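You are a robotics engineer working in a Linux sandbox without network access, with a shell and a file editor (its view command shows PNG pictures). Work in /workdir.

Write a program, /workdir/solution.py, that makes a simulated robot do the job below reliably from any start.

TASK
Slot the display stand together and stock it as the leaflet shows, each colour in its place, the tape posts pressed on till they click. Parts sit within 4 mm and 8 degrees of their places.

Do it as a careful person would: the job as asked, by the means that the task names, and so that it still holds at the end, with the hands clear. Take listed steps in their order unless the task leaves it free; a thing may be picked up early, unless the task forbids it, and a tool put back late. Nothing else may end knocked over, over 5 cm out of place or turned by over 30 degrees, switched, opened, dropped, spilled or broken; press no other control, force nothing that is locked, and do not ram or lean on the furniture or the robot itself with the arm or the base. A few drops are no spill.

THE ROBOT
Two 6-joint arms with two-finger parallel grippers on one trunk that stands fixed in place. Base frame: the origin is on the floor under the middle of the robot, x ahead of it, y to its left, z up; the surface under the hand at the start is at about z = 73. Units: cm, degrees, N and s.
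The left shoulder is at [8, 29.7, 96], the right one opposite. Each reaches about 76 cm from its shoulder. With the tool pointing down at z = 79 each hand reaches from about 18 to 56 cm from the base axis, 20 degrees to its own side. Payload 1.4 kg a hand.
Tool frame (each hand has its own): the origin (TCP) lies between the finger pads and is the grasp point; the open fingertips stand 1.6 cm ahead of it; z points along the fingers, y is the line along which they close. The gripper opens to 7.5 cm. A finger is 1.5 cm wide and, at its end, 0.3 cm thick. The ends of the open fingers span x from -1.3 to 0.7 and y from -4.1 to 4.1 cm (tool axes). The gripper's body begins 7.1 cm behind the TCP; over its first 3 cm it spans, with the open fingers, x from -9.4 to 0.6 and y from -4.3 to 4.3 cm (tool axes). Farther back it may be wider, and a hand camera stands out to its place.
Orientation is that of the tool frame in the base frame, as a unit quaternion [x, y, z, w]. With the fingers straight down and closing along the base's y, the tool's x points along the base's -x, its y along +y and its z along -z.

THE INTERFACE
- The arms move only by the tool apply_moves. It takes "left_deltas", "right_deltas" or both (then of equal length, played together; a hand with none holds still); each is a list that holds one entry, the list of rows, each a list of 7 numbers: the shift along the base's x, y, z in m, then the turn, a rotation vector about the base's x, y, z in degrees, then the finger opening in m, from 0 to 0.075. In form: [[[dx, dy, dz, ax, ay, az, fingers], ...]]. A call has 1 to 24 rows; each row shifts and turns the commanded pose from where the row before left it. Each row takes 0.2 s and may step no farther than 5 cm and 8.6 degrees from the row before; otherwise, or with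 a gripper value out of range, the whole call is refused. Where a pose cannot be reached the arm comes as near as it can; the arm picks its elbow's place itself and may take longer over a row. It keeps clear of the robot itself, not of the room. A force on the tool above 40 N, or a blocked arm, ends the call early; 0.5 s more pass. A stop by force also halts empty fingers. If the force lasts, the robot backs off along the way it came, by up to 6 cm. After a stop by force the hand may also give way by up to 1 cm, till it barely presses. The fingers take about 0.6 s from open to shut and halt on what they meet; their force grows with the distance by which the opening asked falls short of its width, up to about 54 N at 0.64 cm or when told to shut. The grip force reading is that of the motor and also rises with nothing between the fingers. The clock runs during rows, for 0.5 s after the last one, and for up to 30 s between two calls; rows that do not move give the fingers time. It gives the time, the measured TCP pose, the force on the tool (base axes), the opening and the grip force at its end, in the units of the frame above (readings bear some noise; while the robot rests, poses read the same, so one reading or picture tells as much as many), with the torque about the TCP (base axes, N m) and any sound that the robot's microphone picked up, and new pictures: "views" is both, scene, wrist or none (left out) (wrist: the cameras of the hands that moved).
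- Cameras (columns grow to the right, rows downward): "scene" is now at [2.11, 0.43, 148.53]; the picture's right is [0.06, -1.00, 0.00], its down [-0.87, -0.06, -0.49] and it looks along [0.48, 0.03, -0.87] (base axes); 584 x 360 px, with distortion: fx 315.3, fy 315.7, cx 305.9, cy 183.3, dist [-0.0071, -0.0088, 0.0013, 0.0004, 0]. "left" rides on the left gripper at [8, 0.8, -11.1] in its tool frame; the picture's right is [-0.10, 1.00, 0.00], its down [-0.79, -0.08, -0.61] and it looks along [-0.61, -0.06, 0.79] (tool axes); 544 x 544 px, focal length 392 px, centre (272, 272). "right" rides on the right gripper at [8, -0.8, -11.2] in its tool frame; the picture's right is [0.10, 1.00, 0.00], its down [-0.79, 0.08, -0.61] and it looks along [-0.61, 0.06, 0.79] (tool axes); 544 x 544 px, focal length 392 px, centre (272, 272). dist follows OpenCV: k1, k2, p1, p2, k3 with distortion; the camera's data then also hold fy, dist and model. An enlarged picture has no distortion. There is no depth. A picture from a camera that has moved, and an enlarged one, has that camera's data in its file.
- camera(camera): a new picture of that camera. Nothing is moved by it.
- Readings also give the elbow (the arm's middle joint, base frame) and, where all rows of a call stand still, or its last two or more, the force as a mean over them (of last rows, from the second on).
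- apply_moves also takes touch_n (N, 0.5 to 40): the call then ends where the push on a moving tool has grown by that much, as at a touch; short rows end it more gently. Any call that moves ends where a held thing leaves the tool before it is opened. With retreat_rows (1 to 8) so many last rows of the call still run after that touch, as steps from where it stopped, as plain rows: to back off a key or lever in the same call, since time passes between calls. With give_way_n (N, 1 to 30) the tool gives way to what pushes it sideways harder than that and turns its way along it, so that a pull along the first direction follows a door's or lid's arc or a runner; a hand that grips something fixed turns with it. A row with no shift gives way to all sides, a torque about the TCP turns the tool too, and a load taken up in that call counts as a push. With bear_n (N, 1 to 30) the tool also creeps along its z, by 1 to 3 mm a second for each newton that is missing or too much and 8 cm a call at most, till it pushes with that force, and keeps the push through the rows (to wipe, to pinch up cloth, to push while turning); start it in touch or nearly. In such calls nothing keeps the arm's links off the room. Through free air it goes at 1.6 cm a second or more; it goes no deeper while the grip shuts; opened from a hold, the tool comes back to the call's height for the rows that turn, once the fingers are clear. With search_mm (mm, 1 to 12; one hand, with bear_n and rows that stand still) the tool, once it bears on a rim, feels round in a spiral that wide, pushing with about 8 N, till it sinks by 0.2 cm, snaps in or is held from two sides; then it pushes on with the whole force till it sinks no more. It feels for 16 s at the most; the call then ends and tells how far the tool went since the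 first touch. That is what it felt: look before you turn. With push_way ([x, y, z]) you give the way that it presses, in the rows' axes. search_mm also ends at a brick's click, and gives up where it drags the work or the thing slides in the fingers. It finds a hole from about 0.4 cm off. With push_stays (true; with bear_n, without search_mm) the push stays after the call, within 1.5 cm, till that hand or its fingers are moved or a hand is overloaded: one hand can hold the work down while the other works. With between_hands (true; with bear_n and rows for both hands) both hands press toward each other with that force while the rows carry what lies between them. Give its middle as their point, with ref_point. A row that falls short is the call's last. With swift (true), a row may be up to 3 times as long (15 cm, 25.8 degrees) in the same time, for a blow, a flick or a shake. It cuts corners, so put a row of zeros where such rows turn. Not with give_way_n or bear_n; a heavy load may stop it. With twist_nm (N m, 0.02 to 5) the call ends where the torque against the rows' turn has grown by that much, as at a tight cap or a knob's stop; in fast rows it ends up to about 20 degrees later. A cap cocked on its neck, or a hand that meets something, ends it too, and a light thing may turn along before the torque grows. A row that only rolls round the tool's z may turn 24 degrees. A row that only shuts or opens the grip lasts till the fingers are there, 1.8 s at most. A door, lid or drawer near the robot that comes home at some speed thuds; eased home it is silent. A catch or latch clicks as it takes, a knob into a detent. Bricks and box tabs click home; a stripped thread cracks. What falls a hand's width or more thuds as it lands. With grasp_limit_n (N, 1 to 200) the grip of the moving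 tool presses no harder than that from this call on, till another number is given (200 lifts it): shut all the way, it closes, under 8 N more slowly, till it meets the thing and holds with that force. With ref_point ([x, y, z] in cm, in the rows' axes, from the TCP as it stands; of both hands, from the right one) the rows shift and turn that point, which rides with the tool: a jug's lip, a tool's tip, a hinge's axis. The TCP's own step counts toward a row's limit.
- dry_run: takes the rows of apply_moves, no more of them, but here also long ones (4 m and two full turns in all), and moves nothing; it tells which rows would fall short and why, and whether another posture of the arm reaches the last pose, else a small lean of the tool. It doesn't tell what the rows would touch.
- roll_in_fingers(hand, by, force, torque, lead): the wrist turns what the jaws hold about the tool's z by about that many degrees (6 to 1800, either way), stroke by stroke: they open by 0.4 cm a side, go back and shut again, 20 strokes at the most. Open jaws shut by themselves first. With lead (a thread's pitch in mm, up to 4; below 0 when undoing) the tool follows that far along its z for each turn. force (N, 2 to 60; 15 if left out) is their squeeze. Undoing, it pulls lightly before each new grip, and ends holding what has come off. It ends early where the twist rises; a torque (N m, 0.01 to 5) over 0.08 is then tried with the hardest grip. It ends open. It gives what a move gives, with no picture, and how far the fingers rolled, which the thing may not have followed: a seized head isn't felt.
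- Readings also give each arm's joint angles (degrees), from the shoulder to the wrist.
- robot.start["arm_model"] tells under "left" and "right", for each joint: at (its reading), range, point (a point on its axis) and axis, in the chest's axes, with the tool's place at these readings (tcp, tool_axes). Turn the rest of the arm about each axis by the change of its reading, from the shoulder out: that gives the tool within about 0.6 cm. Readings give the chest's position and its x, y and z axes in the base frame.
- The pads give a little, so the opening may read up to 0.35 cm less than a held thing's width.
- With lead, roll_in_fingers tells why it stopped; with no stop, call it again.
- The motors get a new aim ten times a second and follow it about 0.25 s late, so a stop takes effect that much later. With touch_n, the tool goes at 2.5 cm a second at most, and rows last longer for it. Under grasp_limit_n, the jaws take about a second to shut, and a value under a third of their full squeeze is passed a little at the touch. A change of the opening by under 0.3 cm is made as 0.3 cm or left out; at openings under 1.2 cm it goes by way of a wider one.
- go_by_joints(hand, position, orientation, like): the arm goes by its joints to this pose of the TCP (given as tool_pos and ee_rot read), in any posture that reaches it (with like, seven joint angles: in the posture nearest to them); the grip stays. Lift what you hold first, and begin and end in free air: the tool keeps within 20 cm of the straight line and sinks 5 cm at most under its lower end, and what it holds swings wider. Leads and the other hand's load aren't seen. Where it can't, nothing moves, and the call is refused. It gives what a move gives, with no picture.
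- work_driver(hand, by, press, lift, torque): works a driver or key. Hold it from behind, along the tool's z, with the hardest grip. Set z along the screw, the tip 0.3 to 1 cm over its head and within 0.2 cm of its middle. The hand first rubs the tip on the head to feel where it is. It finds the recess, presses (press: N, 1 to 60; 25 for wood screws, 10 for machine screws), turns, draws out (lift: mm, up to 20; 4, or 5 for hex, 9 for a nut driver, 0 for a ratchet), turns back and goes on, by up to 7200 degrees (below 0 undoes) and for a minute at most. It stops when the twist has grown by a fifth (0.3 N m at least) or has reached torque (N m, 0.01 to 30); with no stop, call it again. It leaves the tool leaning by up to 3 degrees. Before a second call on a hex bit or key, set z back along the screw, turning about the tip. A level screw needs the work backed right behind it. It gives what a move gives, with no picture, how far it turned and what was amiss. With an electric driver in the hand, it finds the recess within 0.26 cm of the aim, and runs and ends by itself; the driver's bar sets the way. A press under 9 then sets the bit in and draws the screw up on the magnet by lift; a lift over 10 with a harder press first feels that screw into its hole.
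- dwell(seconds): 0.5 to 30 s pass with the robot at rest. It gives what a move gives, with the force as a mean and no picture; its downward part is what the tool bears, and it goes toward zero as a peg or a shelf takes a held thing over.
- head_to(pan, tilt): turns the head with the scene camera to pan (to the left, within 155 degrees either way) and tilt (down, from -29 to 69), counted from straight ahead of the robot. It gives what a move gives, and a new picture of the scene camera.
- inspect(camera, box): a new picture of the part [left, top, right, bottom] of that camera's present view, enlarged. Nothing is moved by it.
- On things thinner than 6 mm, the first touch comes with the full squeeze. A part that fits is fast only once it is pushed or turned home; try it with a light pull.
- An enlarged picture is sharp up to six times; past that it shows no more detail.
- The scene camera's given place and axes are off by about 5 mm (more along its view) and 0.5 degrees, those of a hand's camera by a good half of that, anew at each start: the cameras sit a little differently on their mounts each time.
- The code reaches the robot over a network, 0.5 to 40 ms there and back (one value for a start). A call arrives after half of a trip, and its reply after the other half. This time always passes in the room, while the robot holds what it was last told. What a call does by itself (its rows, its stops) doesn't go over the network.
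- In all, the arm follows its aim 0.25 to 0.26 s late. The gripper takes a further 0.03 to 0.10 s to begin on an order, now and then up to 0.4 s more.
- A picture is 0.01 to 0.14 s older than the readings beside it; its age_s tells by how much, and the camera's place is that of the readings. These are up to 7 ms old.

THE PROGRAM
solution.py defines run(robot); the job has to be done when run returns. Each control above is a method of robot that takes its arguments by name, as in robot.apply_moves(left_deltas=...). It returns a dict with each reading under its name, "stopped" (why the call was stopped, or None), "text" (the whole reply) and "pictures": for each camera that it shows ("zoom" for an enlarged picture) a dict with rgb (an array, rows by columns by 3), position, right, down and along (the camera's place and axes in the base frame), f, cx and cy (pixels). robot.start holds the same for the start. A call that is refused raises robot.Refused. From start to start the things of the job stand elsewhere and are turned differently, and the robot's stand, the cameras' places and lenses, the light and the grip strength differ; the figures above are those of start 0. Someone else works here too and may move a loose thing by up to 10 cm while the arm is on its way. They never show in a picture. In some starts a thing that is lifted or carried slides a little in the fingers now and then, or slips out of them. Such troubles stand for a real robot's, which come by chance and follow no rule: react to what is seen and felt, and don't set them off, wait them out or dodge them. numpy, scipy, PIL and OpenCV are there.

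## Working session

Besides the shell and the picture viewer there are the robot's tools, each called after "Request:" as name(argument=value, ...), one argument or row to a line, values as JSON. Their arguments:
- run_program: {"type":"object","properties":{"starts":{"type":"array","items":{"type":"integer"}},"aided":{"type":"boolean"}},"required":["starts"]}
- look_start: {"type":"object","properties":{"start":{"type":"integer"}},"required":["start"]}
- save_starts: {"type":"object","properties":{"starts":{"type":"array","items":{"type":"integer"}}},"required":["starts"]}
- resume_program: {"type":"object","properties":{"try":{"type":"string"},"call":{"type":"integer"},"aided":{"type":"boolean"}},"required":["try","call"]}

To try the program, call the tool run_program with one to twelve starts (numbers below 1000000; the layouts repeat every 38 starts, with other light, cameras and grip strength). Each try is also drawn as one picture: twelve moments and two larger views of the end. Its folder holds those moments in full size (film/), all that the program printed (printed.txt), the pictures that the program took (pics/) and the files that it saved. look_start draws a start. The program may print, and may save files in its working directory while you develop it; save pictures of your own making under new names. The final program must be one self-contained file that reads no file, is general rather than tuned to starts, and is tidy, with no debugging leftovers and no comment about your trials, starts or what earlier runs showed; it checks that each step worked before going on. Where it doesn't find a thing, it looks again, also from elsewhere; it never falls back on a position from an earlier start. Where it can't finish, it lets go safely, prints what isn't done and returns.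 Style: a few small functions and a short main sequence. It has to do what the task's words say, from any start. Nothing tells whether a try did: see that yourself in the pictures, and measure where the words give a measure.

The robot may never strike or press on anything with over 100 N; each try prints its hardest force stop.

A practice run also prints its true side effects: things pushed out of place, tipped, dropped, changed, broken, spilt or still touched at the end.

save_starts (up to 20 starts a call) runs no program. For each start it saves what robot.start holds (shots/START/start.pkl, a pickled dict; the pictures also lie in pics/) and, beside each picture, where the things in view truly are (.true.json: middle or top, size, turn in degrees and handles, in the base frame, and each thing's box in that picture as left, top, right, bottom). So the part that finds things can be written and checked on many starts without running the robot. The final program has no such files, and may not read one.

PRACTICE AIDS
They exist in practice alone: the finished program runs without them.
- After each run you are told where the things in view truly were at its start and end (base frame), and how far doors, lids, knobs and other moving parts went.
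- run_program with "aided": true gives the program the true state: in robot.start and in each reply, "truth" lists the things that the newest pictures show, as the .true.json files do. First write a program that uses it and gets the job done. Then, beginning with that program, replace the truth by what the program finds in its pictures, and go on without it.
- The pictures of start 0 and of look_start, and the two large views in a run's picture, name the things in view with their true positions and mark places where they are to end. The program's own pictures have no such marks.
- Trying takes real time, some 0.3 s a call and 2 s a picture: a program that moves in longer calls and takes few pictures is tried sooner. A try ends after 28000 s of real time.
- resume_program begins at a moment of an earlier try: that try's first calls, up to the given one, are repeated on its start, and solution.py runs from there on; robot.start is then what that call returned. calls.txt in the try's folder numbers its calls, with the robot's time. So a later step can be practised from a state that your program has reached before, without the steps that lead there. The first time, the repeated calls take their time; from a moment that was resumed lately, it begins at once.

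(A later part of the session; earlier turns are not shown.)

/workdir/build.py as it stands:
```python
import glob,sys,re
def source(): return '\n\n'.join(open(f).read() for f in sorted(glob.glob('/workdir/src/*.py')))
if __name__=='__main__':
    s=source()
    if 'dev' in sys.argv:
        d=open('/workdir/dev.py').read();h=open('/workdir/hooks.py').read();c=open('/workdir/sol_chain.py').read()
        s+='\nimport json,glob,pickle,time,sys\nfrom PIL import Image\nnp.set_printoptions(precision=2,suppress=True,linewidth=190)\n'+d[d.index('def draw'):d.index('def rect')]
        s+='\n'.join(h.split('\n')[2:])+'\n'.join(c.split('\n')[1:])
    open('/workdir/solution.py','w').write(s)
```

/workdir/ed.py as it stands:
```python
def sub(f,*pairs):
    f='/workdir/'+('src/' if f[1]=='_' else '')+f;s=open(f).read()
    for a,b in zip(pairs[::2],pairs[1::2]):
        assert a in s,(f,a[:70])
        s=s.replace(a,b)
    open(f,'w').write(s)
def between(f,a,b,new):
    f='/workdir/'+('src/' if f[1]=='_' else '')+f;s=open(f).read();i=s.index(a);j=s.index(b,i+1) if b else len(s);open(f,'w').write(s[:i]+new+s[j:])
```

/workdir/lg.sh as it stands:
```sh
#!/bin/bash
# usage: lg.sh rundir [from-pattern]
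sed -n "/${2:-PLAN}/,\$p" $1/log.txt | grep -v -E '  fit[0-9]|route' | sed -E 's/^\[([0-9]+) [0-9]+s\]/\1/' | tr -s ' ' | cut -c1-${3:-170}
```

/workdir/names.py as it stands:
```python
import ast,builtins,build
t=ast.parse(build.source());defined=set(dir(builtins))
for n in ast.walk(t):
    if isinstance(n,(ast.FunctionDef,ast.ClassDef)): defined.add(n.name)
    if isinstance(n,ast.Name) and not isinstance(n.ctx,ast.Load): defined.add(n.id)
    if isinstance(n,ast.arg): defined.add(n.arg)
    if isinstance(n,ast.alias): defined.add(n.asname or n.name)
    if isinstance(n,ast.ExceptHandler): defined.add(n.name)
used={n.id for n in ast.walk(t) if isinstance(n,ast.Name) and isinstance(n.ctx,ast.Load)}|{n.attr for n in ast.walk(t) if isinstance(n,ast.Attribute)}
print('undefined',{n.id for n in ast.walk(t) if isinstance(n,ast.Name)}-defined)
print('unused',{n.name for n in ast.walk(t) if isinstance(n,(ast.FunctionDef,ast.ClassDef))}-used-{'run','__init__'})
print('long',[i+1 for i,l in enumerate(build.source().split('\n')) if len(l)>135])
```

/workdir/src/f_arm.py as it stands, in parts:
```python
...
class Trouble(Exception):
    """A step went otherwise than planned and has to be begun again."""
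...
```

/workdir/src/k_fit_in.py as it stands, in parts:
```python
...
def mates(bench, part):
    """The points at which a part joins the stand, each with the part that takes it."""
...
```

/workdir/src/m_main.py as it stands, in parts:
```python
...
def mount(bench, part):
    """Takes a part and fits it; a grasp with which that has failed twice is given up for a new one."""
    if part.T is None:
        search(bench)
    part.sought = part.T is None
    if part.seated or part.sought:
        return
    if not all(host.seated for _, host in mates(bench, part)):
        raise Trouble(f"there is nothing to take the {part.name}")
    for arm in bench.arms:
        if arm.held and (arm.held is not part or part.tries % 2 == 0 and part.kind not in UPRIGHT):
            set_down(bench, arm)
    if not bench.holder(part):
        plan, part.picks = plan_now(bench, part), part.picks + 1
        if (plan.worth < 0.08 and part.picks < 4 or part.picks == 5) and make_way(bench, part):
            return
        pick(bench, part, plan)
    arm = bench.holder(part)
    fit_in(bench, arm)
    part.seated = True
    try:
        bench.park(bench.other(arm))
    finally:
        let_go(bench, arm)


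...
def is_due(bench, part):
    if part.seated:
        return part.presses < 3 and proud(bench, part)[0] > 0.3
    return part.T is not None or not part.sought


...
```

```bash
cd /workdir; cat > /tmp/e.py <<'EOF'
from ed import *
sub('m_main.py','''    if not all(host.seated for _, host in mates(bench, part)):
        raise Trouble(f"there is nothing to take the {part.name}")
''','','''    return part.T is not None or not part.sought
''','''    return (part.T is not None or not part.sought) and all(host.seated for _, host in mates(bench, part))
''')
EOF
python3 /tmp/e.py; python3 names.py; python3 build.py dev; cp -r src bak/src_052
cat src/a_geom.py src/c_fit.py
```

```text
undefined set()
unused set()
long []
import contextlib
import itertools

import cv2
import numpy as np
from scipy.sparse.csgraph import dijkstra
from scipy.spatial.distance import cdist
from scipy.spatial.transform import Rotation

cv2.setNumThreads(1)
X, Y, Z = np.eye(3)
RNG = np.random.default_rng(0)


# ---------------------------------------------------------------- poses

def rot(axis, degrees):
    return Rotation.from_rotvec(np.asarray(axis, float) * degrees, degrees=True).as_matrix()


def pose(p=(0, 0, 0), R=np.eye(3)):
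    T = np.eye(4)
    T[:3, :3], T[:3, 3] = R, p
    return T


def inv(T):
    return pose(-T[:3, :3].T @ T[:3, 3], T[:3, :3].T)


def apply(T, points):
    return np.asarray(points, float) @ T[:3, :3].T + T[:3, 3]


def unit(v):
    return v / np.maximum(np.linalg.norm(v, axis=-1, keepdims=True), 1e-9)


def shifted(T, shift):
    return pose(T[:3, 3] + shift, T[:3, :3])


def twist(step, pivot):
    """The motion that shifts pivot by step[:3] (cm) and turns about it by step[3:] (degrees)."""
    R = rot(step[3:], 1)
    return pose(pivot + step[:3] - R @ pivot, R)


def gap(A, B):
    """Shift and turn, in base axes, that lead from pose A to pose B."""
    return np.r_[B[:3, 3] - A[:3, 3], Rotation.from_matrix(B[:3, :3] @ A[:3, :3].T).as_rotvec(degrees=True)]


def yaw_of(T):
    return np.degrees(np.arctan2(T[1, 0], T[0, 0]))


def level_pose(T, z):
    return pose([*T[:2, 3], z], rot(Z, yaw_of(T)))
# ---------------------------------------------------------------- shapes and their edges

class Shape:
    """Points along a part's edges, with the two faces that meet there, and the solids that fill it."""

    def __init__(self, colour, spacing):
        self.tint, self.colour, self.spacing = colour, unit(np.array(colour, float)), spacing
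        self.rows, self.boxes, self.rounds = np.zeros((0, 4, 3)), [], []

    def edge(self, a, b, face1, face2):
        length = np.linalg.norm(b - a)
        count = max(1, round(length / self.spacing * (1.5 if length < 4 else 1)))
        for share in (np.arange(count) + 0.5) / count:
            self.rows = np.r_[self.rows, [[a + share * (b - a), unit(b - a), face1, face2]]]

    def rim(self, corners, face, hole=False):
        """The border of a flat face, or of a hole in it; the corners run anticlockwise about face."""
        corners = np.array(corners, float)
        for a, b in zip(corners, np.roll(corners, -1, 0)):
            self.edge(a, b, face, unit(np.cross(b - a, face)) * (-1 if hole else 1))

    def plate(self, corners, across):
        """A flat outline, anticlockwise about across, drawn out by that vector."""
        corners, face = np.array(corners, float), unit(across)
        self.rim(corners + across, face)
        self.rim(corners[::-1], -face)
        for a, b, c in zip(np.roll(corners, 1, 0), corners, np.roll(corners, -1, 0)):
            if np.cross(b - a, c - b) @ face > 0.7 * np.linalg.norm(b - a) * np.linalg.norm(c - b):
                self.edge(b, b + across, unit(np.cross(b - a, face)), unit(np.cross(c - b, face)))

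    def block(self, half_x, half_y, low, high):
        self.plate(square(0, 0, half_x, half_y, low), Z * (high - low))
        self.boxes.append([(-half_x, -half_y, low), (half_x, half_y, high)])

    def lathe(self, x, profile):
        """A turned form round an upright axis; the profile's (radius, z) run with the solid on their left."""
        profile = np.array(profile, float)
        faces = unit(np.diff(profile, axis=0)[:, ::-1] * [1, -1])
        for (radius, z), face1, face2 in zip(profile[1:], faces, faces[1:]):
            for angle in np.linspace(0, 360, max(12, round(11 * radius / self.spacing)), endpoint=False):
                plane = np.array([rot(Z, angle) @ X, Z])
                row = [x * X + (radius, z) @ plane, np.cross(Z, plane[0]), face1 @ plane, face2 @ plane]
                self.rows = np.r_[self.rows, [row]]
        self.rounds += [(x, 0, a[0], a[1], b[1]) for a, b in zip(profile, profile[1:]) if a[0] == b[0] and a[1] < b[1]]

    def seen_from(self, eye):
        """Edge points turned to the eye: place, direction, the way into the part, and whether both sides show it."""
        point, along, face1, face2 = self.rows.transpose(1, 0, 2)
        ray = unit(eye - point)
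        shows1, shows2 = (face1 * ray).sum(1), (face2 * ray).sum(1)
        rows = np.c_[point, along, np.where((shows1 > shows2)[:, None], -face2, -face1),
                     np.minimum(shows1, shows2) > 0, face1 + face2][np.maximum(shows1, shows2) > 0.06]
        for x, y, radius, low, high in self.rounds:
            to = eye[:2] - [x, y]
            spread = np.degrees(np.arccos(min(1, radius / np.linalg.norm(to))))
            for out in (rot(Z, s * spread) @ unit(np.r_[to, 0]) for s in (-1, 1)):
                for z in np.linspace(low + 0.15, high - 0.15, round(2 * (high - low) / self.spacing) + 1):
                    rows = np.r_[rows, [np.r_[[x, y, z] + radius * out, Z, -out, 0, out]]]
        return rows

    def hides(self, eye, points):
        ray, hidden = points - eye, np.zeros(len(points), bool)
        ray = np.where(abs(ray) < 1e-9, 1e-9, ray)
        for low, high in self.boxes:
            a, b = (low - eye) / ray, (high - eye) / ray
            hidden |= np.minimum(a, b).max(1).clip(0) < np.maximum(a, b).min(1).clip(max=1)
        for x, y, radius, low, high in self.rounds:
            off, flat = eye[:2] - [x, y], (ray[:, :2] ** 2).sum(1)
            mid = -(ray[:, :2] @ off) / flat
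            half = np.sqrt(np.maximum(mid ** 2 - (off @ off - radius ** 2) / flat, 0))
            a, b = (low - eye[2]) / ray[:, 2], (high - eye[2]) / ray[:, 2]
            hidden |= np.maximum(mid - half, np.minimum(a, b)).clip(0) < np.minimum(mid + half, np.maximum(a, b)).clip(max=1)
        return hidden


def square(x, y, half_x, half_y, z):
    return [(x - half_x, y - half_y, z), (x + half_x, y - half_y, z), (x + half_x, y + half_y, z), (x - half_x, y + half_y, z)]


DECK = Shape((40, 40, 40), 1)  # the robot's own deck, which hides the table's front from a hand camera above it
DECK.boxes = [[(-20, -44, 0), (17, 44, 85.7)]]


# ---------------------------------------------------------------- pictures and fitting

class View:
    """A picture with its camera: T holds the camera's right, down and along axes and its place."""

    def __init__(self, picture, gain=1.0):
        self.f, self.centre = picture["f"], np.array([picture["cx"], picture["cy"]]) - 0.5
        self.rgb = (picture["rgb"] * gain).astype(np.float32)
        if "dist" in picture:
            lens = np.array([[self.f, 0, self.centre[0]], [0, picture["fy"], self.centre[1]], [0, 0, 1]])
            plain = np.array([[self.f, 0, self.centre[0]], [0, self.f, self.centre[1]], [0, 0, 1]])
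            self.rgb = cv2.undistort(self.rgb, lens, picture["dist"], None, plain)
        axes = np.array([picture[k] for k in ("right", "down", "along")]).T
        self.T = pose(picture["position"], Rotation.from_matrix(axes).as_matrix())
        self.smooth = cv2.GaussianBlur(self.rgb, (0, 0), 0.8)
        self.free = np.zeros(self.rgb.shape[:2], np.uint8)
        self.free[3:-3, 3:-3] = 1

    def pixels(self, points):
        local = apply(inv(self.T), points)
        return self.centre + self.f * local[..., :2] / np.maximum(local[..., 2:], 0.5)

    def on_level(self, pixel, z):
        """The point at height z that shows at this pixel."""
        ray = self.T[:3, :3] @ np.r_[(np.asarray(pixel) - self.centre) / self.f, 1]
        return self.T[:3, 3] + ray * (z - self.T[2, 3]) / ray[2]

    def sample(self, image, pixels):
        pixels = pixels.astype(np.float32)
        return cv2.remap(image, pixels[..., 0], pixels[..., 1], cv2.INTER_LINEAR)

    def cover(self, points, margin):
        """Leave out the part of the picture that a convex solid with these corners hides."""
        hull = cv2.convexHull(self.pixels(points).clip(-4000, 4000).astype(np.int32))
        cv2.fillConvexPoly(self.free, hull, 0)
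        cv2.polylines(self.free, [hull], True, 0, 2 * margin)


def visible_edges(view, bodies, others):
    """The bodies' edge points that should show in the view, in base axes, with their colours and bodies' numbers."""
    eye, found = view.T[:3, 3], []
    for number, (shape, T) in enumerate(bodies):
        rows = shape.seen_from(apply(inv(T), eye))
        R = T[:3, :3].T
        found.append(np.c_[apply(T, rows[:, :3]), rows[:, 3:6] @ R, rows[:, 6:9] @ R, rows[:, 9],
                           rows[:, 10:] @ R, np.tile([*shape.colour, number], (len(rows), 1))])
    rows = np.concatenate(found)
    rows = rows[apply(inv(view.T), rows[:, :3])[:, 2] > 3]
    if len(rows):
        rows = rows[view.sample(view.free, view.pixels(rows[None, :, :3]))[0] > 0]
    for shape, T in list(bodies) + list(others) + [(DECK, np.eye(4))]:
        rows = rows[~shape.hides(apply(inv(T), eye), apply(inv(T), rows[:, :3] + 0.06 * rows[:, 10:13]))]
    return rows


def edge_normals(view, rows):
    """Each edge point's pixel, the ways along and across the edge, and the pixels across for a cm along each axis."""
    point = rows[:, :3]
    at = view.pixels(point)
    along = unit(view.pixels(point + 0.01 * rows[:, 3:6]) - at)
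    across = along[:, ::-1] * [1, -1]
    across *= np.where(((view.pixels(point + 0.01 * rows[:, 6:9]) - at) * across).sum(1) < 0, -1, 1)[:, None]
    push = np.stack([((view.pixels(point + 0.01 * axis) - at) * across).sum(1) * 100 for axis in (X, Y, Z)], 1)
    return at, along, across, push


def edge_search(view, rows, reach):
    """Looks across each expected edge. Gives, for each pixel of the way, the worth and the offset of an edge there."""
    at, along, across, _ = edge_normals(view, rows)
    steps = np.arange(-reach - 3, reach + 4)
    line = at[:, None] + steps[:, None] * across[:, None]
    left, mid, right = (view.sample(view.smooth, line + s * along[:, None]) for s in (-1.5, 0, 1.5))
    colour = (left + mid + right) / 3
    change = np.linalg.norm(colour[:, 2:] - colour[:, :-2], axis=2)
    before, peak, after = change[:, 1:-3], change[:, 2:-2], change[:, 3:-1]
    askew = np.linalg.norm(left - right, axis=2)[:, 3:-3] / 1.5
    contrast = peak / (np.linalg.norm(colour[:, 3:-3], axis=2) + 40)
    worth = ((peak > before) & (peak >= after)) * contrast ** 2 / (contrast ** 2 + 0.05 ** 2)
    worth *= np.exp(-(askew / (0.55 * peak + 1e-6)) ** 2) * (peak > 4)
    alike = np.exp(-(1 - (unit(colour) * rows[:, None, 13:16]).sum(2)) / 0.018)
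    worth *= 0.2 + 0.8 * alike[:, 6:] * np.where(rows[:, 9:10] > 0, np.sqrt(alike[:, :-6]), 1)
    worth *= view.sample(view.free, line[:, 3:-3])
    offset = steps[3:-3] + 0.5 * (before - after) / np.minimum(before - 2 * peak + after, -1e-6)
    return worth.astype(np.float32), np.where(worth > 0, offset, 0).astype(np.float32)


def settle(slope, worth, offset, guesses, widths, start):
    """Draws each guess to the edges near it, with a narrowing window. Gives guesses, scores and information."""
    reach, index = worth.shape[1] // 2, np.arange(len(slope))
    share = min(1, 12 * max(slope.shape[1], 5) / len(slope))
    for width in widths:
        kernel = np.exp(-0.5 * (np.arange(-int(3 * width), int(3 * width) + 1) / width) ** 2)[None].astype(np.float32)
        mass, moment = (cv2.filter2D(a, -1, kernel, borderType=cv2.BORDER_CONSTANT) for a in (worth, worth * offset))
        for _ in range(3):
            column = np.rint(guesses @ slope.T + reach).astype(int).clip(0, 2 * reach)
            near = mass[index, column].clip(0)
            weight = near / (near + 0.3) * share / (0.4 * width) ** 2
            facts = (weight[:, None] * slope.T) @ slope + np.eye(slope.shape[1])
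            pull = (weight * moment[index, column] / (near + 1e-6)) @ slope - start
            guesses = np.linalg.solve(facts, pull[..., None])[..., 0]
    return guesses, near.clip(max=1).sum(1) * share - 0.35 * ((guesses + start) ** 2).sum(1), facts


def best_guess(slope, worth, offset, start):
    """Tries many poses within the doubt and keeps the one that meets the most edges."""
    reach = worth.shape[1] // 2
    width = max(2.0, reach / 12)
    spread = cv2.GaussianBlur(worth, (6 * int(width) + 1, 1), width).clip(max=0.4 / width)
    guesses = RNG.normal(size=(2500, slope.shape[1])) * RNG.uniform(0.3, 1.4, (2500, 1)) - start
    some = RNG.permutation(len(slope))[:300]
    column = np.rint(guesses @ slope[some].T + reach).astype(int).clip(0, 2 * reach)
    guesses = np.r_[guesses[np.argsort(-spread[some, column].sum(1))[:50]], [0 * start]]
    guesses, scores, _ = settle(slope, worth, offset, guesses, np.geomspace(1.3 * width, 1.3, 4), start)
    return guesses[scores.argmax()]


class Play:
    """A way in which things may lie otherwise than thought: doubt holds a twist about pivot for each sigma."""

    def __init__(self, pivot, doubt, motion=np.eye(4)):
        self.pivot, self.doubt, self.spread = pivot, doubt, doubt @ doubt.T
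        self.state = np.linalg.lstsq(doubt, gap(pose(pivot), motion @ pose(pivot)), rcond=None)[0]

    def motion(self):
        return twist(self.doubt @ self.state, self.pivot)

    def slope(self, points, push):
        return np.c_[push, np.radians(np.cross(points - self.pivot, push))] @ self.doubt


def moved(T, plays):
    for play in plays:
        T = play.motion() @ T
    return T


class Fit:
    """Sets the plays so that the bodies, as (shape, pose, plays), lie on the views, as (view, pose, plays)."""

    def __init__(self, views, bodies, plays, others=()):
        self.views, self.bodies, self.plays, self.others = views, bodies, plays, others
        self.hits, self.owners = np.zeros(0, bool), np.zeros(0, int)
        for first in (True, False):
            for play in plays:
                self.search(play, first)
        for reach, widths in ((10, (2.0, 1.2)), (6, (1.0,)), (6, (1.0,))):
            self.refine(reach, widths)

    def expected(self):
        """For each view, the edges that should show in it, and the pixels by which each play moves them."""
        bodies = [(shape, moved(T, plays)) for shape, T, plays in self.bodies]
        for view, T, camera in self.views:
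            view.T = moved(T, camera)
            rows = visible_edges(view, bodies, self.others)
            if len(rows) > 3:
                push, owner = edge_normals(view, rows)[3], rows[:, -1].astype(int)
                signs = [np.array([(play in plays) - (play in camera) for _, _, plays in self.bodies]) for play in self.plays]
                yield view, rows, [play.slope(rows[:, :3], push) * sign[owner, None] for play, sign in zip(self.plays, signs)]

    def search(self, play, first):
        """Searches one play widely; the first time by those edges only that the later plays move less."""
        number, seen = self.plays.index(play), []
        for view, rows, slopes in self.expected():
            sizes = [np.linalg.norm(slope, axis=1) for slope in slopes[number:None if first else number + 1]]
            use = sizes[0] > 0.8 * np.max(sizes, 0)
            if use.any():
                seen.append((view, rows[use], slopes[number][use]))
        if sum(len(rows) for _, rows, _ in seen) >= 12:
            slope = np.concatenate([slope for _, _, slope in seen])
            reach = int(np.clip(np.percentile(np.linalg.norm(slope, axis=1), 85) * (3 if first else 1.5), 10, 110))
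            worth, offset = map(np.concatenate, zip(*(edge_search(view, rows, reach) for view, rows, _ in seen)))
            play.state = play.state + best_guess(slope, worth, offset, play.state)

    def refine(self, reach, widths):
        found = [(np.hstack(slopes), *edge_search(view, rows, reach), rows[:, -1],
                  view.f / np.linalg.norm(rows[:, :3] - view.T[:3, 3], axis=1)) for view, rows, slopes in self.expected()]
        if found:
            slope, worth, offset, self.owners, scale = map(np.concatenate, zip(*found))
            state = np.concatenate([play.state for play in self.plays])
            step, _, facts = settle(slope, worth, offset, 0 * state[None], widths, state)
            near = abs(offset - (slope @ step[0])[:, None]) < (0.06 * scale).clip(1.3)[:, None]
            self.hits = (worth * near).max(1) > 0.25
            ends, spread = np.cumsum([len(play.state) for play in self.plays]), np.linalg.inv(facts[0])
            for play, end in zip(self.plays, ends):
                own = slice(end - len(play.state), end)
                play.state, play.spread = play.state + step[0, own], play.doubt @ spread[own, own] @ play.doubt.T

    def match(self, *numbers):
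        """The share of the expected edges that were found, of these bodies or of all."""
        hits = self.hits[np.isin(self.owners, numbers)] if numbers else self.hits
        return hits.sum() / max(len(hits), 20)


def locate(views, bodies, pivot, doubt, others=()):
    """Lays bodies that move as one on the views. Gives their play and how well they match."""
    play = Play(pivot, doubt)
    fit = Fit([(view, view.T, []) for view in views], [(shape, T, [play]) for shape, T in bodies], [play], others)
    return play, fit.match()


def doubt(shift, turn):
    """Independent doubts about a pose: cm along and degrees about the base axes."""
    sigma = np.r_[np.ones(3) * shift, np.ones(3) * turn]
    return np.diag(sigma)[:, sigma > 0]
```

Request:
run_program(
  starts=[81,47,49,50,51,53,54,72,75,128],
)

```text
start 81: the program ran to its end; ended at 2088 s after 1236 calls; force stops 0; side effects: none; picture: runs/052_start81/film.png
truly, at the start (base frame, cm): stand base middle [61.5, -10.5, 73.9], turned -90.0 degrees; stepped side middle [62.1, 20.8, 83.5], turned -91.0 degrees; stepped side middle [62.0, 15.8, 83.5], turned -91.0 degrees; header sign middle [61.4, 10.8, 76.4], turned -1.0 degrees; stand shelf middle [61.2, -36.0, 73.5], turned 0.0 degrees; stand shelf middle [60.0, -45.9, 73.5], turned 2.0 degrees; stand shelf middle [60.7, -29.0, 74.0], turned -2.0 degrees; washi tape roll middle [43.8, -26.9, 73.7], turned -97.0 degrees; flower stamp middle [46.3, -19.1, 74.2], turned -161.0 degrees; washi tape roll middle [46.3, -11.4, 73.7], turned 13.0 degrees; flower stamp middle [47.1, -0.6, 74.2], turned -86.0 degrees; washi tape roll middle [38.6, -18.9, 73.7], turned 122.0 degrees; flower stamp middle [49.2, 5.1, 74.2], turned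 -90.0 degrees; glitter jar middle [39.7, 5.1, 74.9], turned -90.0 degrees; glitter jar middle [38.7, 15.9, 74.9], turned -24.0 degrees; glitter jar middle [40.5, -7.1, 74.9], turned 5.0 degrees
truly, at the end (base frame, cm): stand base middle [44.8, -7.8, 73.9], turned -85.0 degrees; stepped side middle [44.6, 1.8, 83.5], turned -85.0 degrees; stepped side middle [46.2, -17.2, 83.5], turned -85.0 degrees; header sign middle [53.2, -7.0, 92.5], turned -85.0 degrees; stand shelf middle [38.8, -8.3, 78.0], turned 95.0 degrees; stand shelf middle [44.2, -7.8, 81.5], turned 95.0 degrees; stand shelf middle [49.4, -7.4, 85.5], turned 95.0 degrees; washi tape roll middle [48.9, -1.9, 86.2], turned -167.0 degrees; flower stamp middle [38.4, -2.7, 79.1], turned -85.0 degrees; washi tape roll middle [49.5, -7.4, 86.2], turned -86.0 degrees; flower stamp middle [38.9, -8.3, 79.1], turned -176.0 degrees; washi tape roll middle [50.0, -13.0, 86.2], turned -114.0 degrees; flower stamp middle [39.4, -13.9, 79.1], turned -85.0 degrees; glitter jar middle [43.6, -1.2, 83.3], turned -70.0 degrees; glitter jar middle [44.1, -5.6, 83.3], turned -50.0 degrees; glitter jar middle [44.4, -10.0, 83.3], turned 84.0 degrees
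The stand is assembled and stocked.

start 47: the program ran to its end; ended at 1911 s after 1120 calls; force stops 0; side effects: none; picture: runs/052_start47/film.png
truly, at the start (base frame, cm): stand base middle [56.0, 1.9, 73.9], turned -91.0 degrees; stepped side middle [64.3, 24.8, 83.5], turned -86.0 degrees; header sign middle [64.1, 19.8, 76.4], turned 4.0 degrees; stand shelf middle [56.2, -26.0, 73.5], turned 0.0 degrees; stand shelf middle [56.1, -34.6, 73.5], turned -3.0 degrees; stand shelf middle [56.2, -18.0, 74.0], turned 0.0 degrees; washi tape roll middle [33.3, -21.8, 73.7], turned -175.0 degrees; flower stamp middle [40.9, 7.9, 74.2], turned -38.0 degrees; washi tape roll middle [32.5, -14.3, 73.7], turned -64.0 degrees; flower stamp middle [44.5, 31.2, 74.2], turned -129.0 degrees; washi tape roll middle [35.9, -35.3, 73.7], turned 180.0 degrees; flower stamp middle [39.7, 15.5, 74.2], turned -179.0 degrees; glitter jar middle [40.0, -14.2, 74.9], turned 86.0 degrees; glitter jar middle [35.6, 5.6, 74.9], turned -5.0 degrees; glitter jar middle [39.2, 21.0, 74.9], turned -26.0 degrees; glitter jar middle [41.8, -5.3, 74.9], turned -98.0 degrees
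truly, at the end (base frame, cm): stand base middle [41.5, 3.3, 73.9], turned -90.0 degrees; stepped side middle [42.2, 12.8, 83.5], turned -90.0 degrees; stepped side middle [42.1, -6.2, 83.5], turned -90.0 degrees; header sign middle [50.0, 3.3, 92.5], turned -90.0 degrees; stand shelf middle [35.6, 3.3, 78.0], turned 90.0 degrees; stand shelf middle [40.9, 3.3, 81.5], turned 90.0 degrees; stand shelf middle [46.1, 3.3, 85.5], turned 90.0 degrees; washi tape roll middle [46.2, 8.8, 86.2], turned -115.0 degrees; flower stamp middle [35.6, 8.9, 79.1], turned -91.0 degrees; washi tape roll middle [46.2, 3.2, 86.2], turned -17.0 degrees; flower stamp middle [35.6, 3.3, 79.1], turned -179.0 degrees; washi tape roll middle [46.1, -2.4, 86.2], turned -60.0 degrees; flower stamp middle [35.6, -2.3, 79.1], turned -1.0 degrees; glitter jar middle [40.9, 9.9, 83.3], turned 146.0 degrees; glitter jar middle [40.8, 5.5, 83.3], turned 56.0 degrees; glitter jar middle [41.0, 1.1, 83.3], turned -85.0 degrees
The stand is assembled and stocked.

start 49: the program ran to its end; ended at 1814 s after 1051 calls; force stops 0; side effects: none; picture: runs/052_start49/film.png
truly, at the start (base frame, cm): stand base middle [51.5, -5.5, 73.9], turned -90.0 degrees; stepped side middle [58.0, 24.6, 83.5], turned -96.0 degrees; stepped side middle [57.4, 19.6, 83.5], turned -96.0 degrees; header sign middle [56.3, 14.7, 76.4], turned -6.0 degrees; stand shelf middle [51.2, -31.0, 73.5], turned 0.0 degrees; stand shelf middle [51.0, -40.9, 73.5], turned -7.0 degrees; stand shelf middle [51.2, -23.0, 74.0], turned 0.0 degrees; washi tape roll middle [35.8, -8.8, 73.7], turned 90.0 degrees; flower stamp middle [33.7, 4.2, 74.2], turned -128.0 degrees; washi tape roll middle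 [34.3, -33.3, 73.7], turned -124.0 degrees; flower stamp middle [28.9, 13.4, 74.2], turned -97.0 degrees; washi tape roll middle [29.5, -21.8, 73.7], turned 12.0 degrees; flower stamp middle [39.0, 25.7, 74.2], turned -34.0 degrees; glitter jar middle [33.6, -1.7, 74.9], turned 24.0 degrees; glitter jar middle [39.4, 16.9, 74.9], turned 157.0 degrees; glitter jar middle [29.8, -10.7, 74.9], turned -23.0 degrees
truly, at the end (base frame, cm): stand base middle [43.9, -7.1, 73.9], turned -91.0 degrees; stepped side middle [44.6, 2.4, 83.5], turned -91.0 degrees; stepped side middle [44.3, -16.6, 83.5], turned -91.0 degrees; header sign middle [52.4, -7.2, 92.5], turned -91.0 degrees; stand shelf middle [37.9, -7.0, 78.0], turned 89.0 degrees; stand shelf middle [43.2, -7.1, 81.5], turned 89.0 degrees; stand shelf middle [48.5, -7.2, 85.5], turned 89.0 degrees; washi tape roll middle [48.6, -1.6, 86.2], turned 14.0 degrees; flower stamp middle [38.0, -1.3, 79.1], turned -92.0 degrees; washi tape roll middle [48.6, -7.2, 86.2], turned -21.0 degrees; flower stamp middle [37.9, -7.0, 79.1], turned 177.0 degrees; washi tape roll middle [48.4, -12.8, 86.2], turned -20.0 degrees; flower stamp middle [37.8, -12.6, 79.1], turned -91.0 degrees; glitter jar middle [43.4, -0.4, 83.3], turned -9.0 degrees; glitter jar middle [43.3, -4.9, 83.3], turned 126.0 degrees; glitter jar middle [43.3, -9.2, 83.3], turned 66.0 degrees
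The stand is assembled and stocked.

start 50: the program ran to its end; ended at 1880 s after 1086 calls; force stops 0; side effects: none; picture: runs/052_start50/film.png
truly, at the start (base frame, cm): stand base middle [55.8, -5.9, 73.9], turned -87.0 degrees; stepped side middle [59.5, 22.1, 83.5], turned -100.0 degrees; stepped side middle [58.6, 17.2, 83.5], turned -100.0 degrees; header sign middle [57.3, 12.3, 76.4], turned -10.0 degrees; stand shelf middle [56.2, -31.0, 73.5], turned 0.0 degrees; stand shelf middle [52.6, -38.2, 73.5], turned -2.0 degrees; stand shelf middle [56.2, -23.0, 74.0], turned 0.0 degrees; washi tape roll middle [35.5, -26.4, 73.7], turned 3.0 degrees; flower stamp middle [34.7, -19.0, 74.2], turned 77.0 degrees; washi tape roll middle [35.1, -43.2, 73.7], turned 45.0 degrees; flower stamp middle [38.5, 10.7, 74.2], turned 16.0 degrees; washi tape roll middle [36.8, -35.8, 73.7], turned -93.0 degrees; flower stamp middle [42.1, 20.4, 74.2], turned 46.0 degrees; glitter jar middle [34.3, 22.0, 74.9], turned -59.0 degrees; glitter jar middle [39.6, 28.8, 74.9], turned -8.0 degrees; glitter jar middle [35.0, -12.5, 74.9], turned -38.0 degrees
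truly, at the end (base frame, cm): stand base middle [41.7, -5.9, 73.9], turned -90.0 degrees; stepped side middle [42.4, 3.6, 83.5], turned -90.0 degrees; stepped side middle [42.3, -15.4, 83.5], turned -90.0 degrees; header sign middle [50.2, -5.9, 92.5], turned -90.0 degrees; stand shelf middle [35.8, -5.8, 78.0], turned 90.0 degrees; stand shelf middle [41.1, -5.8, 81.5], turned 90.0 degrees; stand shelf middle [46.4, -5.9, 85.5], turned 90.0 degrees; washi tape roll middle [46.5, -0.3, 86.2], turned 106.0 degrees; flower stamp middle [35.8, -0.2, 79.1], turned 89.0 degrees; washi tape roll middle [46.4, -5.9, 86.2], turned 150.0 degrees; flower stamp middle [35.8, -5.8, 79.1], turned 91.0 degrees; washi tape roll middle [46.4, -11.5, 86.2], turned 99.0 degrees; flower stamp middle [35.8, -11.5, 79.1], turned 90.0 degrees; glitter jar middle [41.1, 0.8, 83.3], turned -120.0 degrees; glitter jar middle [41.1, -3.6, 83.3], turned 67.0 degrees; glitter jar middle [41.1, -8.1, 83.3], turned 36.0 degrees
The stand is assembled and stocked.

start 51: the program ran to its end; ended at 1832 s after 1079 calls; force stops 0; side effects: none; picture: runs/052_start51/film.png
truly, at the start (base frame, cm): stand base middle [50.0, 4.4, 73.9], turned -91.0 degrees; stepped side middle [51.1, 32.3, 83.5], turned -78.0 degrees; stepped side middle [52.1, 27.4, 83.5], turned -78.0 degrees; header sign middle [52.6, 22.4, 76.4], turned 12.0 degrees; stand shelf middle [51.2, -21.0, 73.5], turned 0.0 degrees; stand shelf middle [50.9, -29.7, 73.5], turned 6.0 degrees; stand shelf middle [50.2, -13.3, 74.0], turned -1.0 degrees; washi tape roll middle [34.1, -13.6, 73.7], turned 149.0 degrees; flower stamp middle [33.7, 13.3, 74.2], turned -8.0 degrees; washi tape roll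 middle [30.9, -26.6, 73.7], turned 173.0 degrees; flower stamp middle [37.9, 25.0, 74.2], turned 20.0 degrees; washi tape roll middle [35.9, -6.5, 73.7], turned 175.0 degrees; flower stamp middle [34.4, 18.8, 74.2], turned -26.0 degrees; glitter jar middle [29.1, 19.0, 74.9], turned 27.0 degrees; glitter jar middle [34.4, 30.8, 74.9], turned 93.0 degrees; glitter jar middle [29.2, -7.2, 74.9], turned -121.0 degrees
truly, at the end (base frame, cm): stand base middle [37.4, 2.0, 73.9], turned -86.0 degrees; stepped side middle [37.4, 11.6, 83.5], turned -86.0 degrees; stepped side middle [38.7, -7.4, 83.5], turned -86.0 degrees; header sign middle [45.9, 2.7, 92.5], turned -86.0 degrees; stand shelf middle [31.5, 1.7, 78.0], turned 94.0 degrees; stand shelf middle [36.8, 2.0, 81.5], turned 94.0 degrees; stand shelf middle [42.1, 2.3, 85.5], turned 94.0 degrees; washi tape roll middle [41.6, 8.0, 86.2], turned -57.0 degrees; flower stamp middle [31.1, 7.2, 79.1], turned 94.0 degrees; washi tape roll middle [42.1, 2.3, 86.2], turned -59.0 degrees; flower stamp middle [31.5, 1.7, 79.1], turned 94.0 degrees; washi tape roll middle [42.5, -3.2, 86.2], turned 164.0 degrees; flower stamp middle [31.9, -3.9, 79.1], turned -87.0 degrees; glitter jar middle [36.4, 8.6, 83.3], turned 0.0 degrees; glitter jar middle [36.7, 4.2, 83.3], turned 7.0 degrees; glitter jar middle [37.0, -0.2, 83.3], turned 124.0 degrees
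The stand is assembled and stocked.

start 53: the program ran to its end; ended at 1911 s after 1101 calls; force stops 0; side effects: none; picture: runs/052_start53/film.png
truly, at the start (base frame, cm): stand base middle [51.5, 4.5, 73.9], turned -90.0 degrees; stepped side middle [53.0, 32.9, 83.5], turned -83.0 degrees; stepped side middle [53.6, 27.9, 83.5], turned -83.0 degrees; header sign middle [53.6, 22.9, 76.4], turned 7.0 degrees; stand shelf middle [51.2, -21.0, 73.5], turned 0.0 degrees; stand shelf middle [50.7, -29.6, 73.5], turned -3.0 degrees; stand shelf middle [51.2, -13.0, 74.0], turned 0.0 degrees; washi tape roll middle [27.8, -30.8, 73.7], turned -87.0 degrees; flower stamp middle [30.2, 16.2, 74.2], turned -137.0 degrees; washi tape roll middle [34.6, -13.2, 73.7], turned -141.0 degrees; flower stamp middle [36.8, 29.4, 74.2], turned -108.0 degrees; washi tape roll middle [36.6, -4.5, 73.7], turned 75.0 degrees; flower stamp middle [37.4, 10.5, 74.2], turned 51.0 degrees; glitter jar middle [30.4, 29.0, 74.9], turned -59.0 degrees; glitter jar middle [31.9, 36.9, 74.9], turned 140.0 degrees; glitter jar middle [38.1, 4.0, 74.9], turned 78.0 degrees
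truly, at the end (base frame, cm): stand base middle [37.8, 2.7, 73.9], turned -95.0 degrees; stepped side middle [39.3, 12.1, 83.5], turned -95.0 degrees; stepped side middle [37.6, -6.8, 83.5], turned -95.0 degrees; header sign middle [46.3, 1.9, 92.5], turned -95.0 degrees; stand shelf middle [31.9, 3.2, 78.0], turned 85.0 degrees; stand shelf middle [37.2, 2.7, 81.5], turned 85.0 degrees; stand shelf middle [42.4, 2.3, 85.5], turned 85.0 degrees; washi tape roll middle [43.0, 7.9, 86.2], turned 13.0 degrees; flower stamp middle [32.4, 8.8, 79.1], turned 174.0 degrees; washi tape roll middle [42.4, 2.2, 86.2], turned 77.0 degrees; flower stamp middle [31.9, 3.2, 79.1], turned 176.0 degrees; washi tape roll middle [42.0, -3.3, 86.2], turned 129.0 degrees; flower stamp middle [31.4, -2.3, 79.1], turned 85.0 degrees; glitter jar middle [37.8, 9.3, 83.3], turned 42.0 degrees; glitter jar middle [37.4, 5.0, 83.3], turned -151.0 degrees; glitter jar middle [37.1, 0.6, 83.3], turned 72.0 degrees
The stand is assembled and stocked.

start 54: the program ran to its end; ended at 1970 s after 1185 calls; force stops 0; side effects: none; picture: runs/052_start54/film.png
truly, at the start (base frame, cm): stand base middle [61.3, -11.3, 73.9], turned -92.0 degrees; stepped side middle [66.8, 19.4, 83.5], turned -95.0 degrees; stepped side middle [66.3, 14.4, 83.5], turned -95.0 degrees; header sign middle [65.3, 9.5, 76.4], turned -5.0 degrees; stand shelf middle [61.2, -36.0, 73.5], turned 0.0 degrees; stand shelf middle [61.2, -44.0, 73.5], turned 0.0 degrees; stand shelf middle [60.8, -29.3, 74.0], turned 0.0 degrees; washi tape roll middle [44.4, -34.1, 73.7], turned -7.0 degrees; flower stamp middle [45.8, -17.2, 74.2], turned -51.0 degrees; washi tape roll middle [41.9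, -48.2, 73.7], turned 15.0 degrees; flower stamp middle [46.5, 12.7, 74.2], turned 71.0 degrees; washi tape roll middle [41.9, -26.9, 73.7], turned 112.0 degrees; flower stamp middle [49.7, 6.3, 74.2], turned 85.0 degrees; glitter jar middle [39.8, 7.8, 74.9], turned 33.0 degrees; glitter jar middle [43.1, 20.4, 74.9], turned -88.0 degrees; glitter jar middle [39.9, -3.9, 74.9], turned 10.0 degrees
truly, at the end (base frame, cm): stand base middle [46.1, -8.7, 73.9], turned -86.0 degrees; stepped side middle [46.1, 0.8, 83.5], turned -86.0 degrees; stepped side middle [47.4, -18.2, 83.5], turned -86.0 degrees; header sign middle [54.6, -8.1, 92.5], turned -86.0 degrees; stand shelf middle [40.2, -9.1, 78.0], turned 94.0 degrees; stand shelf middle [45.5, -8.8, 81.5], turned 94.0 degrees; stand shelf middle [50.8, -8.4, 85.5], turned 94.0 degrees; washi tape roll middle [50.4, -2.8, 86.2], turned -3.0 degrees; flower stamp middle [39.9, -3.5, 79.1], turned -86.0 degrees; washi tape roll middle [50.8, -8.4, 86.2], turned 109.0 degrees; flower stamp middle [40.2, -9.1, 79.1], turned -175.0 degrees; washi tape roll middle [51.2, -14.0, 86.2], turned 43.0 degrees; flower stamp middle [40.5, -14.9, 79.4], turned 94.0 degrees; glitter jar middle [45.1, -2.2, 83.3], turned 22.0 degrees; glitter jar middle [45.4, -6.6, 83.3], turned -98.0 degrees; glitter jar middle [45.7, -11.0, 83.3], turned -32.0 degrees
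The stand is assembled and stocked.

start 72: the program ran to its end; ended at 1840 s after 1068 calls; force stops 0; side effects: none; picture: runs/052_start72/film.png
truly, at the start (base frame, cm): stand base middle [61.5, -0.5, 73.9], turned -90.0 degrees; stepped side middle [71.8, 26.6, 83.5], turned -92.0 degrees; stepped side middle [71.6, 21.6, 83.5], turned -92.0 degrees; header sign middle [70.8, 16.6, 76.4], turned -2.0 degrees; stand shelf middle [60.2, -26.7, 73.5], turned -1.0 degrees; stand shelf middle [60.8, -37.5, 73.5], turned 10.0 degrees; stand shelf middle [61.0, -17.4, 74.0], turned 3.0 degrees; washi tape roll middle [40.6, -22.5, 73.7], turned -54.0 degrees; flower stamp middle [47.3, -9.1, 74.2], turned 155.0 degrees; washi tape roll middle [40.5, -33.2, 73.7], turned 16.0 degrees; flower stamp middle [54.3, 31.2, 74.2], turned 120.0 degrees; washi tape roll middle [39.0, -14.7, 73.7], turned 0.0 degrees; flower stamp middle [46.6, 29.9, 74.2], turned -17.0 degrees; glitter jar middle [51.1, 22.9, 74.9], turned 31.0 degrees; glitter jar middle [44.7, 18.9, 74.9], turned 66.0 degrees; glitter jar middle [40.2, -5.5, 74.9], turned 177.0 degrees
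truly, at the end (base frame, cm): stand base middle [47.6, -2.2, 73.9], turned -86.0 degrees; stepped side middle [47.6, 7.3, 83.5], turned -86.0 degrees; stepped side middle [48.9, -11.7, 83.5], turned -86.0 degrees; header sign middle [56.1, -1.6, 92.5], turned -86.0 degrees; stand shelf middle [41.7, -2.6, 78.0], turned 94.0 degrees; stand shelf middle [47.0, -2.3, 81.5], turned 94.0 degrees; stand shelf middle [52.3, -1.9, 85.5], turned 94.0 degrees; washi tape roll middle [51.9, 3.7, 86.2], turned 41.0 degrees; flower stamp middle [41.3, 2.9, 79.1], turned 94.0 degrees; washi tape roll middle [52.3, -2.0, 86.2], turned -10.0 degrees; flower stamp middle [41.7, -2.6, 79.1], turned 95.0 degrees; washi tape roll middle [52.7, -7.6, 86.2], turned 78.0 degrees; flower stamp middle [42.1, -8.2, 79.1], turned 4.0 degrees; glitter jar middle [46.6, 4.3, 83.3], turned -22.0 degrees; glitter jar middle [46.9, -0.1, 83.3], turned 25.0 degrees; glitter jar middle [47.2, -4.4, 83.3], turned -119.0 degrees
The stand is assembled and stocked.

start 75: the program ran to its end; ended at 1813 s after 1055 calls; force stops 0; side effects: none; picture: runs/052_start75/film.png
truly, at the start (base frame, cm): stand base middle [61.5, 4.5, 73.9], turned -90.0 degrees; stepped side middle [65.5, 31.9, 83.5], turned -93.0 degrees; stepped side middle [65.3, 26.9, 83.5], turned -93.0 degrees; header sign middle [64.5, 21.9, 76.4], turned -3.0 degrees; stand shelf middle [60.5, -22.5, 73.5], turned 7.0 degrees; stand shelf middle [60.1, -30.6, 73.5], turned 0.0 degrees; stand shelf middle [55.3, -14.0, 74.0], turned 2.0 degrees; washi tape roll middle [37.1, -13.7, 73.7], turned -147.0 degrees; flower stamp middle [46.1, 13.6, 74.2], turned -93.0 degrees; washi tape roll middle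 [39.1, -22.5, 73.7], turned -25.0 degrees; flower stamp middle [50.4, 31.8, 74.2], turned 135.0 degrees; washi tape roll middle [47.3, -1.6, 73.7], turned -70.0 degrees; flower stamp middle [39.6, 7.1, 74.2], turned 12.0 degrees; glitter jar middle [40.1, 14.2, 74.9], turned 12.0 degrees; glitter jar middle [48.2, 21.9, 74.9], turned -47.0 degrees; glitter jar middle [48.1, 6.5, 74.9], turned 172.0 degrees
truly, at the end (base frame, cm): stand base middle [44.9, 4.2, 73.9], turned -84.0 degrees; stepped side middle [44.5, 13.7, 83.5], turned -84.0 degrees; stepped side middle [46.4, -5.2, 83.5], turned -84.0 degrees; header sign middle [53.4, 5.1, 92.5], turned -84.0 degrees; stand shelf middle [38.9, 3.6, 78.0], turned 96.0 degrees; stand shelf middle [44.3, 4.2, 81.5], turned 96.0 degrees; stand shelf middle [49.5, 4.6, 85.5], turned 96.0 degrees; washi tape roll middle [48.9, 10.2, 86.2], turned -81.0 degrees; flower stamp middle [38.4, 9.2, 79.1], turned -84.0 degrees; washi tape roll middle [49.6, 4.6, 86.2], turned 27.0 degrees; flower stamp middle [39.0, 3.6, 79.1], turned 97.0 degrees; washi tape roll middle [50.1, -0.9, 86.2], turned -80.0 degrees; flower stamp middle [39.5, -2.0, 79.1], turned 95.0 degrees; glitter jar middle [43.6, 10.7, 83.3], turned 47.0 degrees; glitter jar middle [44.1, 6.4, 83.3], turned 34.0 degrees; glitter jar middle [44.6, 2.0, 83.3], turned -138.0 degrees
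The stand is assembled and stocked.

start 128: the program ran to its end; ended at 1960 s after 1146 calls; force stops 0; side effects: none; picture: runs/052_start128/film.png
truly, at the start (base frame, cm): stand base middle [59.7, -3.7, 73.9], turned -84.0 degrees; stepped side middle [68.9, 25.4, 83.5], turned -91.0 degrees; stepped side middle [68.8, 20.4, 83.5], turned -91.0 degrees; header sign middle [68.1, 15.4, 76.4], turned -1.0 degrees; stand shelf middle [61.0, -32.1, 73.5], turned 1.0 degrees; stand shelf middle [57.9, -42.8, 73.5], turned 6.0 degrees; stand shelf middle [59.8, -23.4, 74.0], turned 3.0 degrees; washi tape roll middle [43.3, -27.1, 73.7], turned -63.0 degrees; flower stamp middle [51.3, 13.2, 74.2], turned -102.0 degrees; washi tape roll middle [41.2, -42.4, 73.7], turned 17.0 degrees; flower stamp middle [54.7, 21.4, 74.2], turned -103.0 degrees; washi tape roll middle [38.0, -12.6, 73.7], turned 105.0 degrees; flower stamp middle [48.3, 21.4, 74.2], turned 165.0 degrees; glitter jar middle [40.6, 26.3, 74.9], turned -70.0 degrees; glitter jar middle [38.6, -3.8, 74.9], turned -30.0 degrees; glitter jar middle [37.1, 19.8, 74.9], turned 67.0 degrees
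truly, at the end (base frame, cm): stand base middle [46.4, -4.5, 73.9], turned -85.0 degrees; stepped side middle [46.1, 5.1, 83.5], turned -85.0 degrees; stepped side middle [47.8, -13.9, 83.5], turned -85.0 degrees; header sign middle [54.8, -3.7, 92.5], turned -85.0 degrees; stand shelf middle [40.5, -4.9, 78.0], turned 95.0 degrees; stand shelf middle [45.8, -4.5, 81.5], turned 95.0 degrees; stand shelf middle [51.0, -4.1, 85.5], turned 95.0 degrees; washi tape roll middle [50.6, 1.5, 86.2], turned -177.0 degrees; flower stamp middle [40.0, 0.7, 79.1], turned -85.0 degrees; washi tape roll middle [51.1, -4.1, 86.2], turned 140.0 degrees; flower stamp middle [40.5, -4.9, 79.1], turned -84.0 degrees; washi tape roll middle [51.6, -9.6, 86.2], turned 35.0 degrees; flower stamp middle [41.0, -10.5, 79.1], turned -175.0 degrees; glitter jar middle [45.2, 2.1, 83.3], turned -5.0 degrees; glitter jar middle [45.6, -2.3, 83.3], turned 112.0 degrees; glitter jar middle [46.0, -6.6, 83.3], turned 43.0 degrees
The stand is assembled and stocked.
```

```bash
cd /workdir; python3 st.py 052 | grep -v "arm was blocked" | cut -c1-230; ./lg.sh runs/052_start54 "." 190 | sed -n '/mount teal stamp/,/mount header/p' | grep -v "  fit\|route" | head -40; tail -1 runs/052_start54/log.txt
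```

```text
start128 1146 calls 1407s: aside7 draw@198 risi lesi whsh pish yesh lepo mipo ripo tero piro puro reja goja grja blja orst blst test he@1096:2/0
start47 1120 calls 1402s: aside6 draw@183 risi lesi whsh pish yesh lepo mipo ripo tero piro puro reja goja grja blja orst blst test he@1061:3/0
start49 1051 calls 1355s: 
   65 ! set_aside the red jar isn't where it was
   81 look 16s red jar [4.8 4.4 0. ] stock 0.00
   aside4 draw@128 risi lesi whsh pish@299:1/4 yesh lepo mipo ripo tero piro puro reja goja grja blja orst blst test he@1000:2/0
start50 1086 calls 1358s: 
   38 ! set_aside the orange stamp isn't where it was
   aside7 draw@187 risi lesi whsh pish yesh lepo mipo ripo tero piro puro reja goja grja blja orst blst test he@1032:2/0
start51 1079 calls 1363s: aside6 draw@180 risi lesi@251:1/4 whsh pish yesh lepo mipo ripo tero piro puro reja goja grja blja orst blst test he@1031:2/0
start53 1101 calls 1357s: aside6 draw@177 
   193 ! draw_base out of reach
   risi lesi whsh@303:1/4 pish yesh lepo mipo ripo tero piro puro reja goja grja blja orst blst test he@1052:2/0
start54 1185 calls 1454s: aside8 draw@231 risi lesi whsh@359:1/4 pish yesh@487:1/5 lepo mipo ripo tero piro puro reja goja grja blja orst blst test he@1136:2/0
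start72 1068 calls 1348s: aside6 draw@175 risi lesi whsh pish yesh lepo mipo ripo tero piro puro reja goja grja blja orst blst test he@1022:2/0
start75 1055 calls 1290s: aside7 draw@194 risi lesi whsh pish yesh lepo 
   mipo ripo tero piro puro reja goja grja blja orst blst test he@1011:2/0
start81 1236 calls 1505s: 
   296 look 12s left post [-1.5 -2.7 -4.9] stock 0.00
   aside12 draw@319 risi lesi whsh pish yesh lepo mipo ripo tero piro puro reja goja grja blja orst blst test he@1191:2/0
1097 > mount teal stamp
1097 > pick teal stamp
1102 < reach 1 [ 0.13 -0.02 0.05 -0.25 -0.29 -0.12]
1103 < reach 1 [ 0.02 0.03 0.05 -0.08 0.12 0.02]
1105 < pick left worth 0.35 lean 40 width 2.9
1105 > fit_in left
1113 < gauge 2 #190 m0.90 [[0.31, 0.03, 2.23]] rot [ 0.9 -2.3 0.9] slid [ 0.1 -0. -2.1] white shelf[ 0.1 -0.1 0.3]
1116 < aim 2 [[0.18, 0.01, 1.25]]
1118 < gauge 2 #191 m0.93 [[-0.21, 0.13, 1.02]] rot [ 0.8 0.1 -0.6] slid [ 0.1 -0. -2.3] white shelf[ 0.1 -0. 0.2]
1121 < aim 3 [[0.09, -0.13, 0.96]]
1124 < gauge 2 #192 m0.94 [[0.05, 0.16, 0.13]] rot [0.6 0.2 0.4] slid [-0. 0.1 -2.4] white shelf[ 0.1 -0. 0.2]
1125 < bear_down 1 F=0.0 [[0.01, 0.03, -0.01]]
1127 < gauge 2 #193 m0.95 [[0.08, 0.03, 0.06]] rot [0.5 0.2 0.2] slid [ 0. 0. -2.3] white shelf[0.1 0. 0.2]
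1136 look 4s stock 0.13
1136 > mount header
[1185 1454s] look 4s stock 0.12
```

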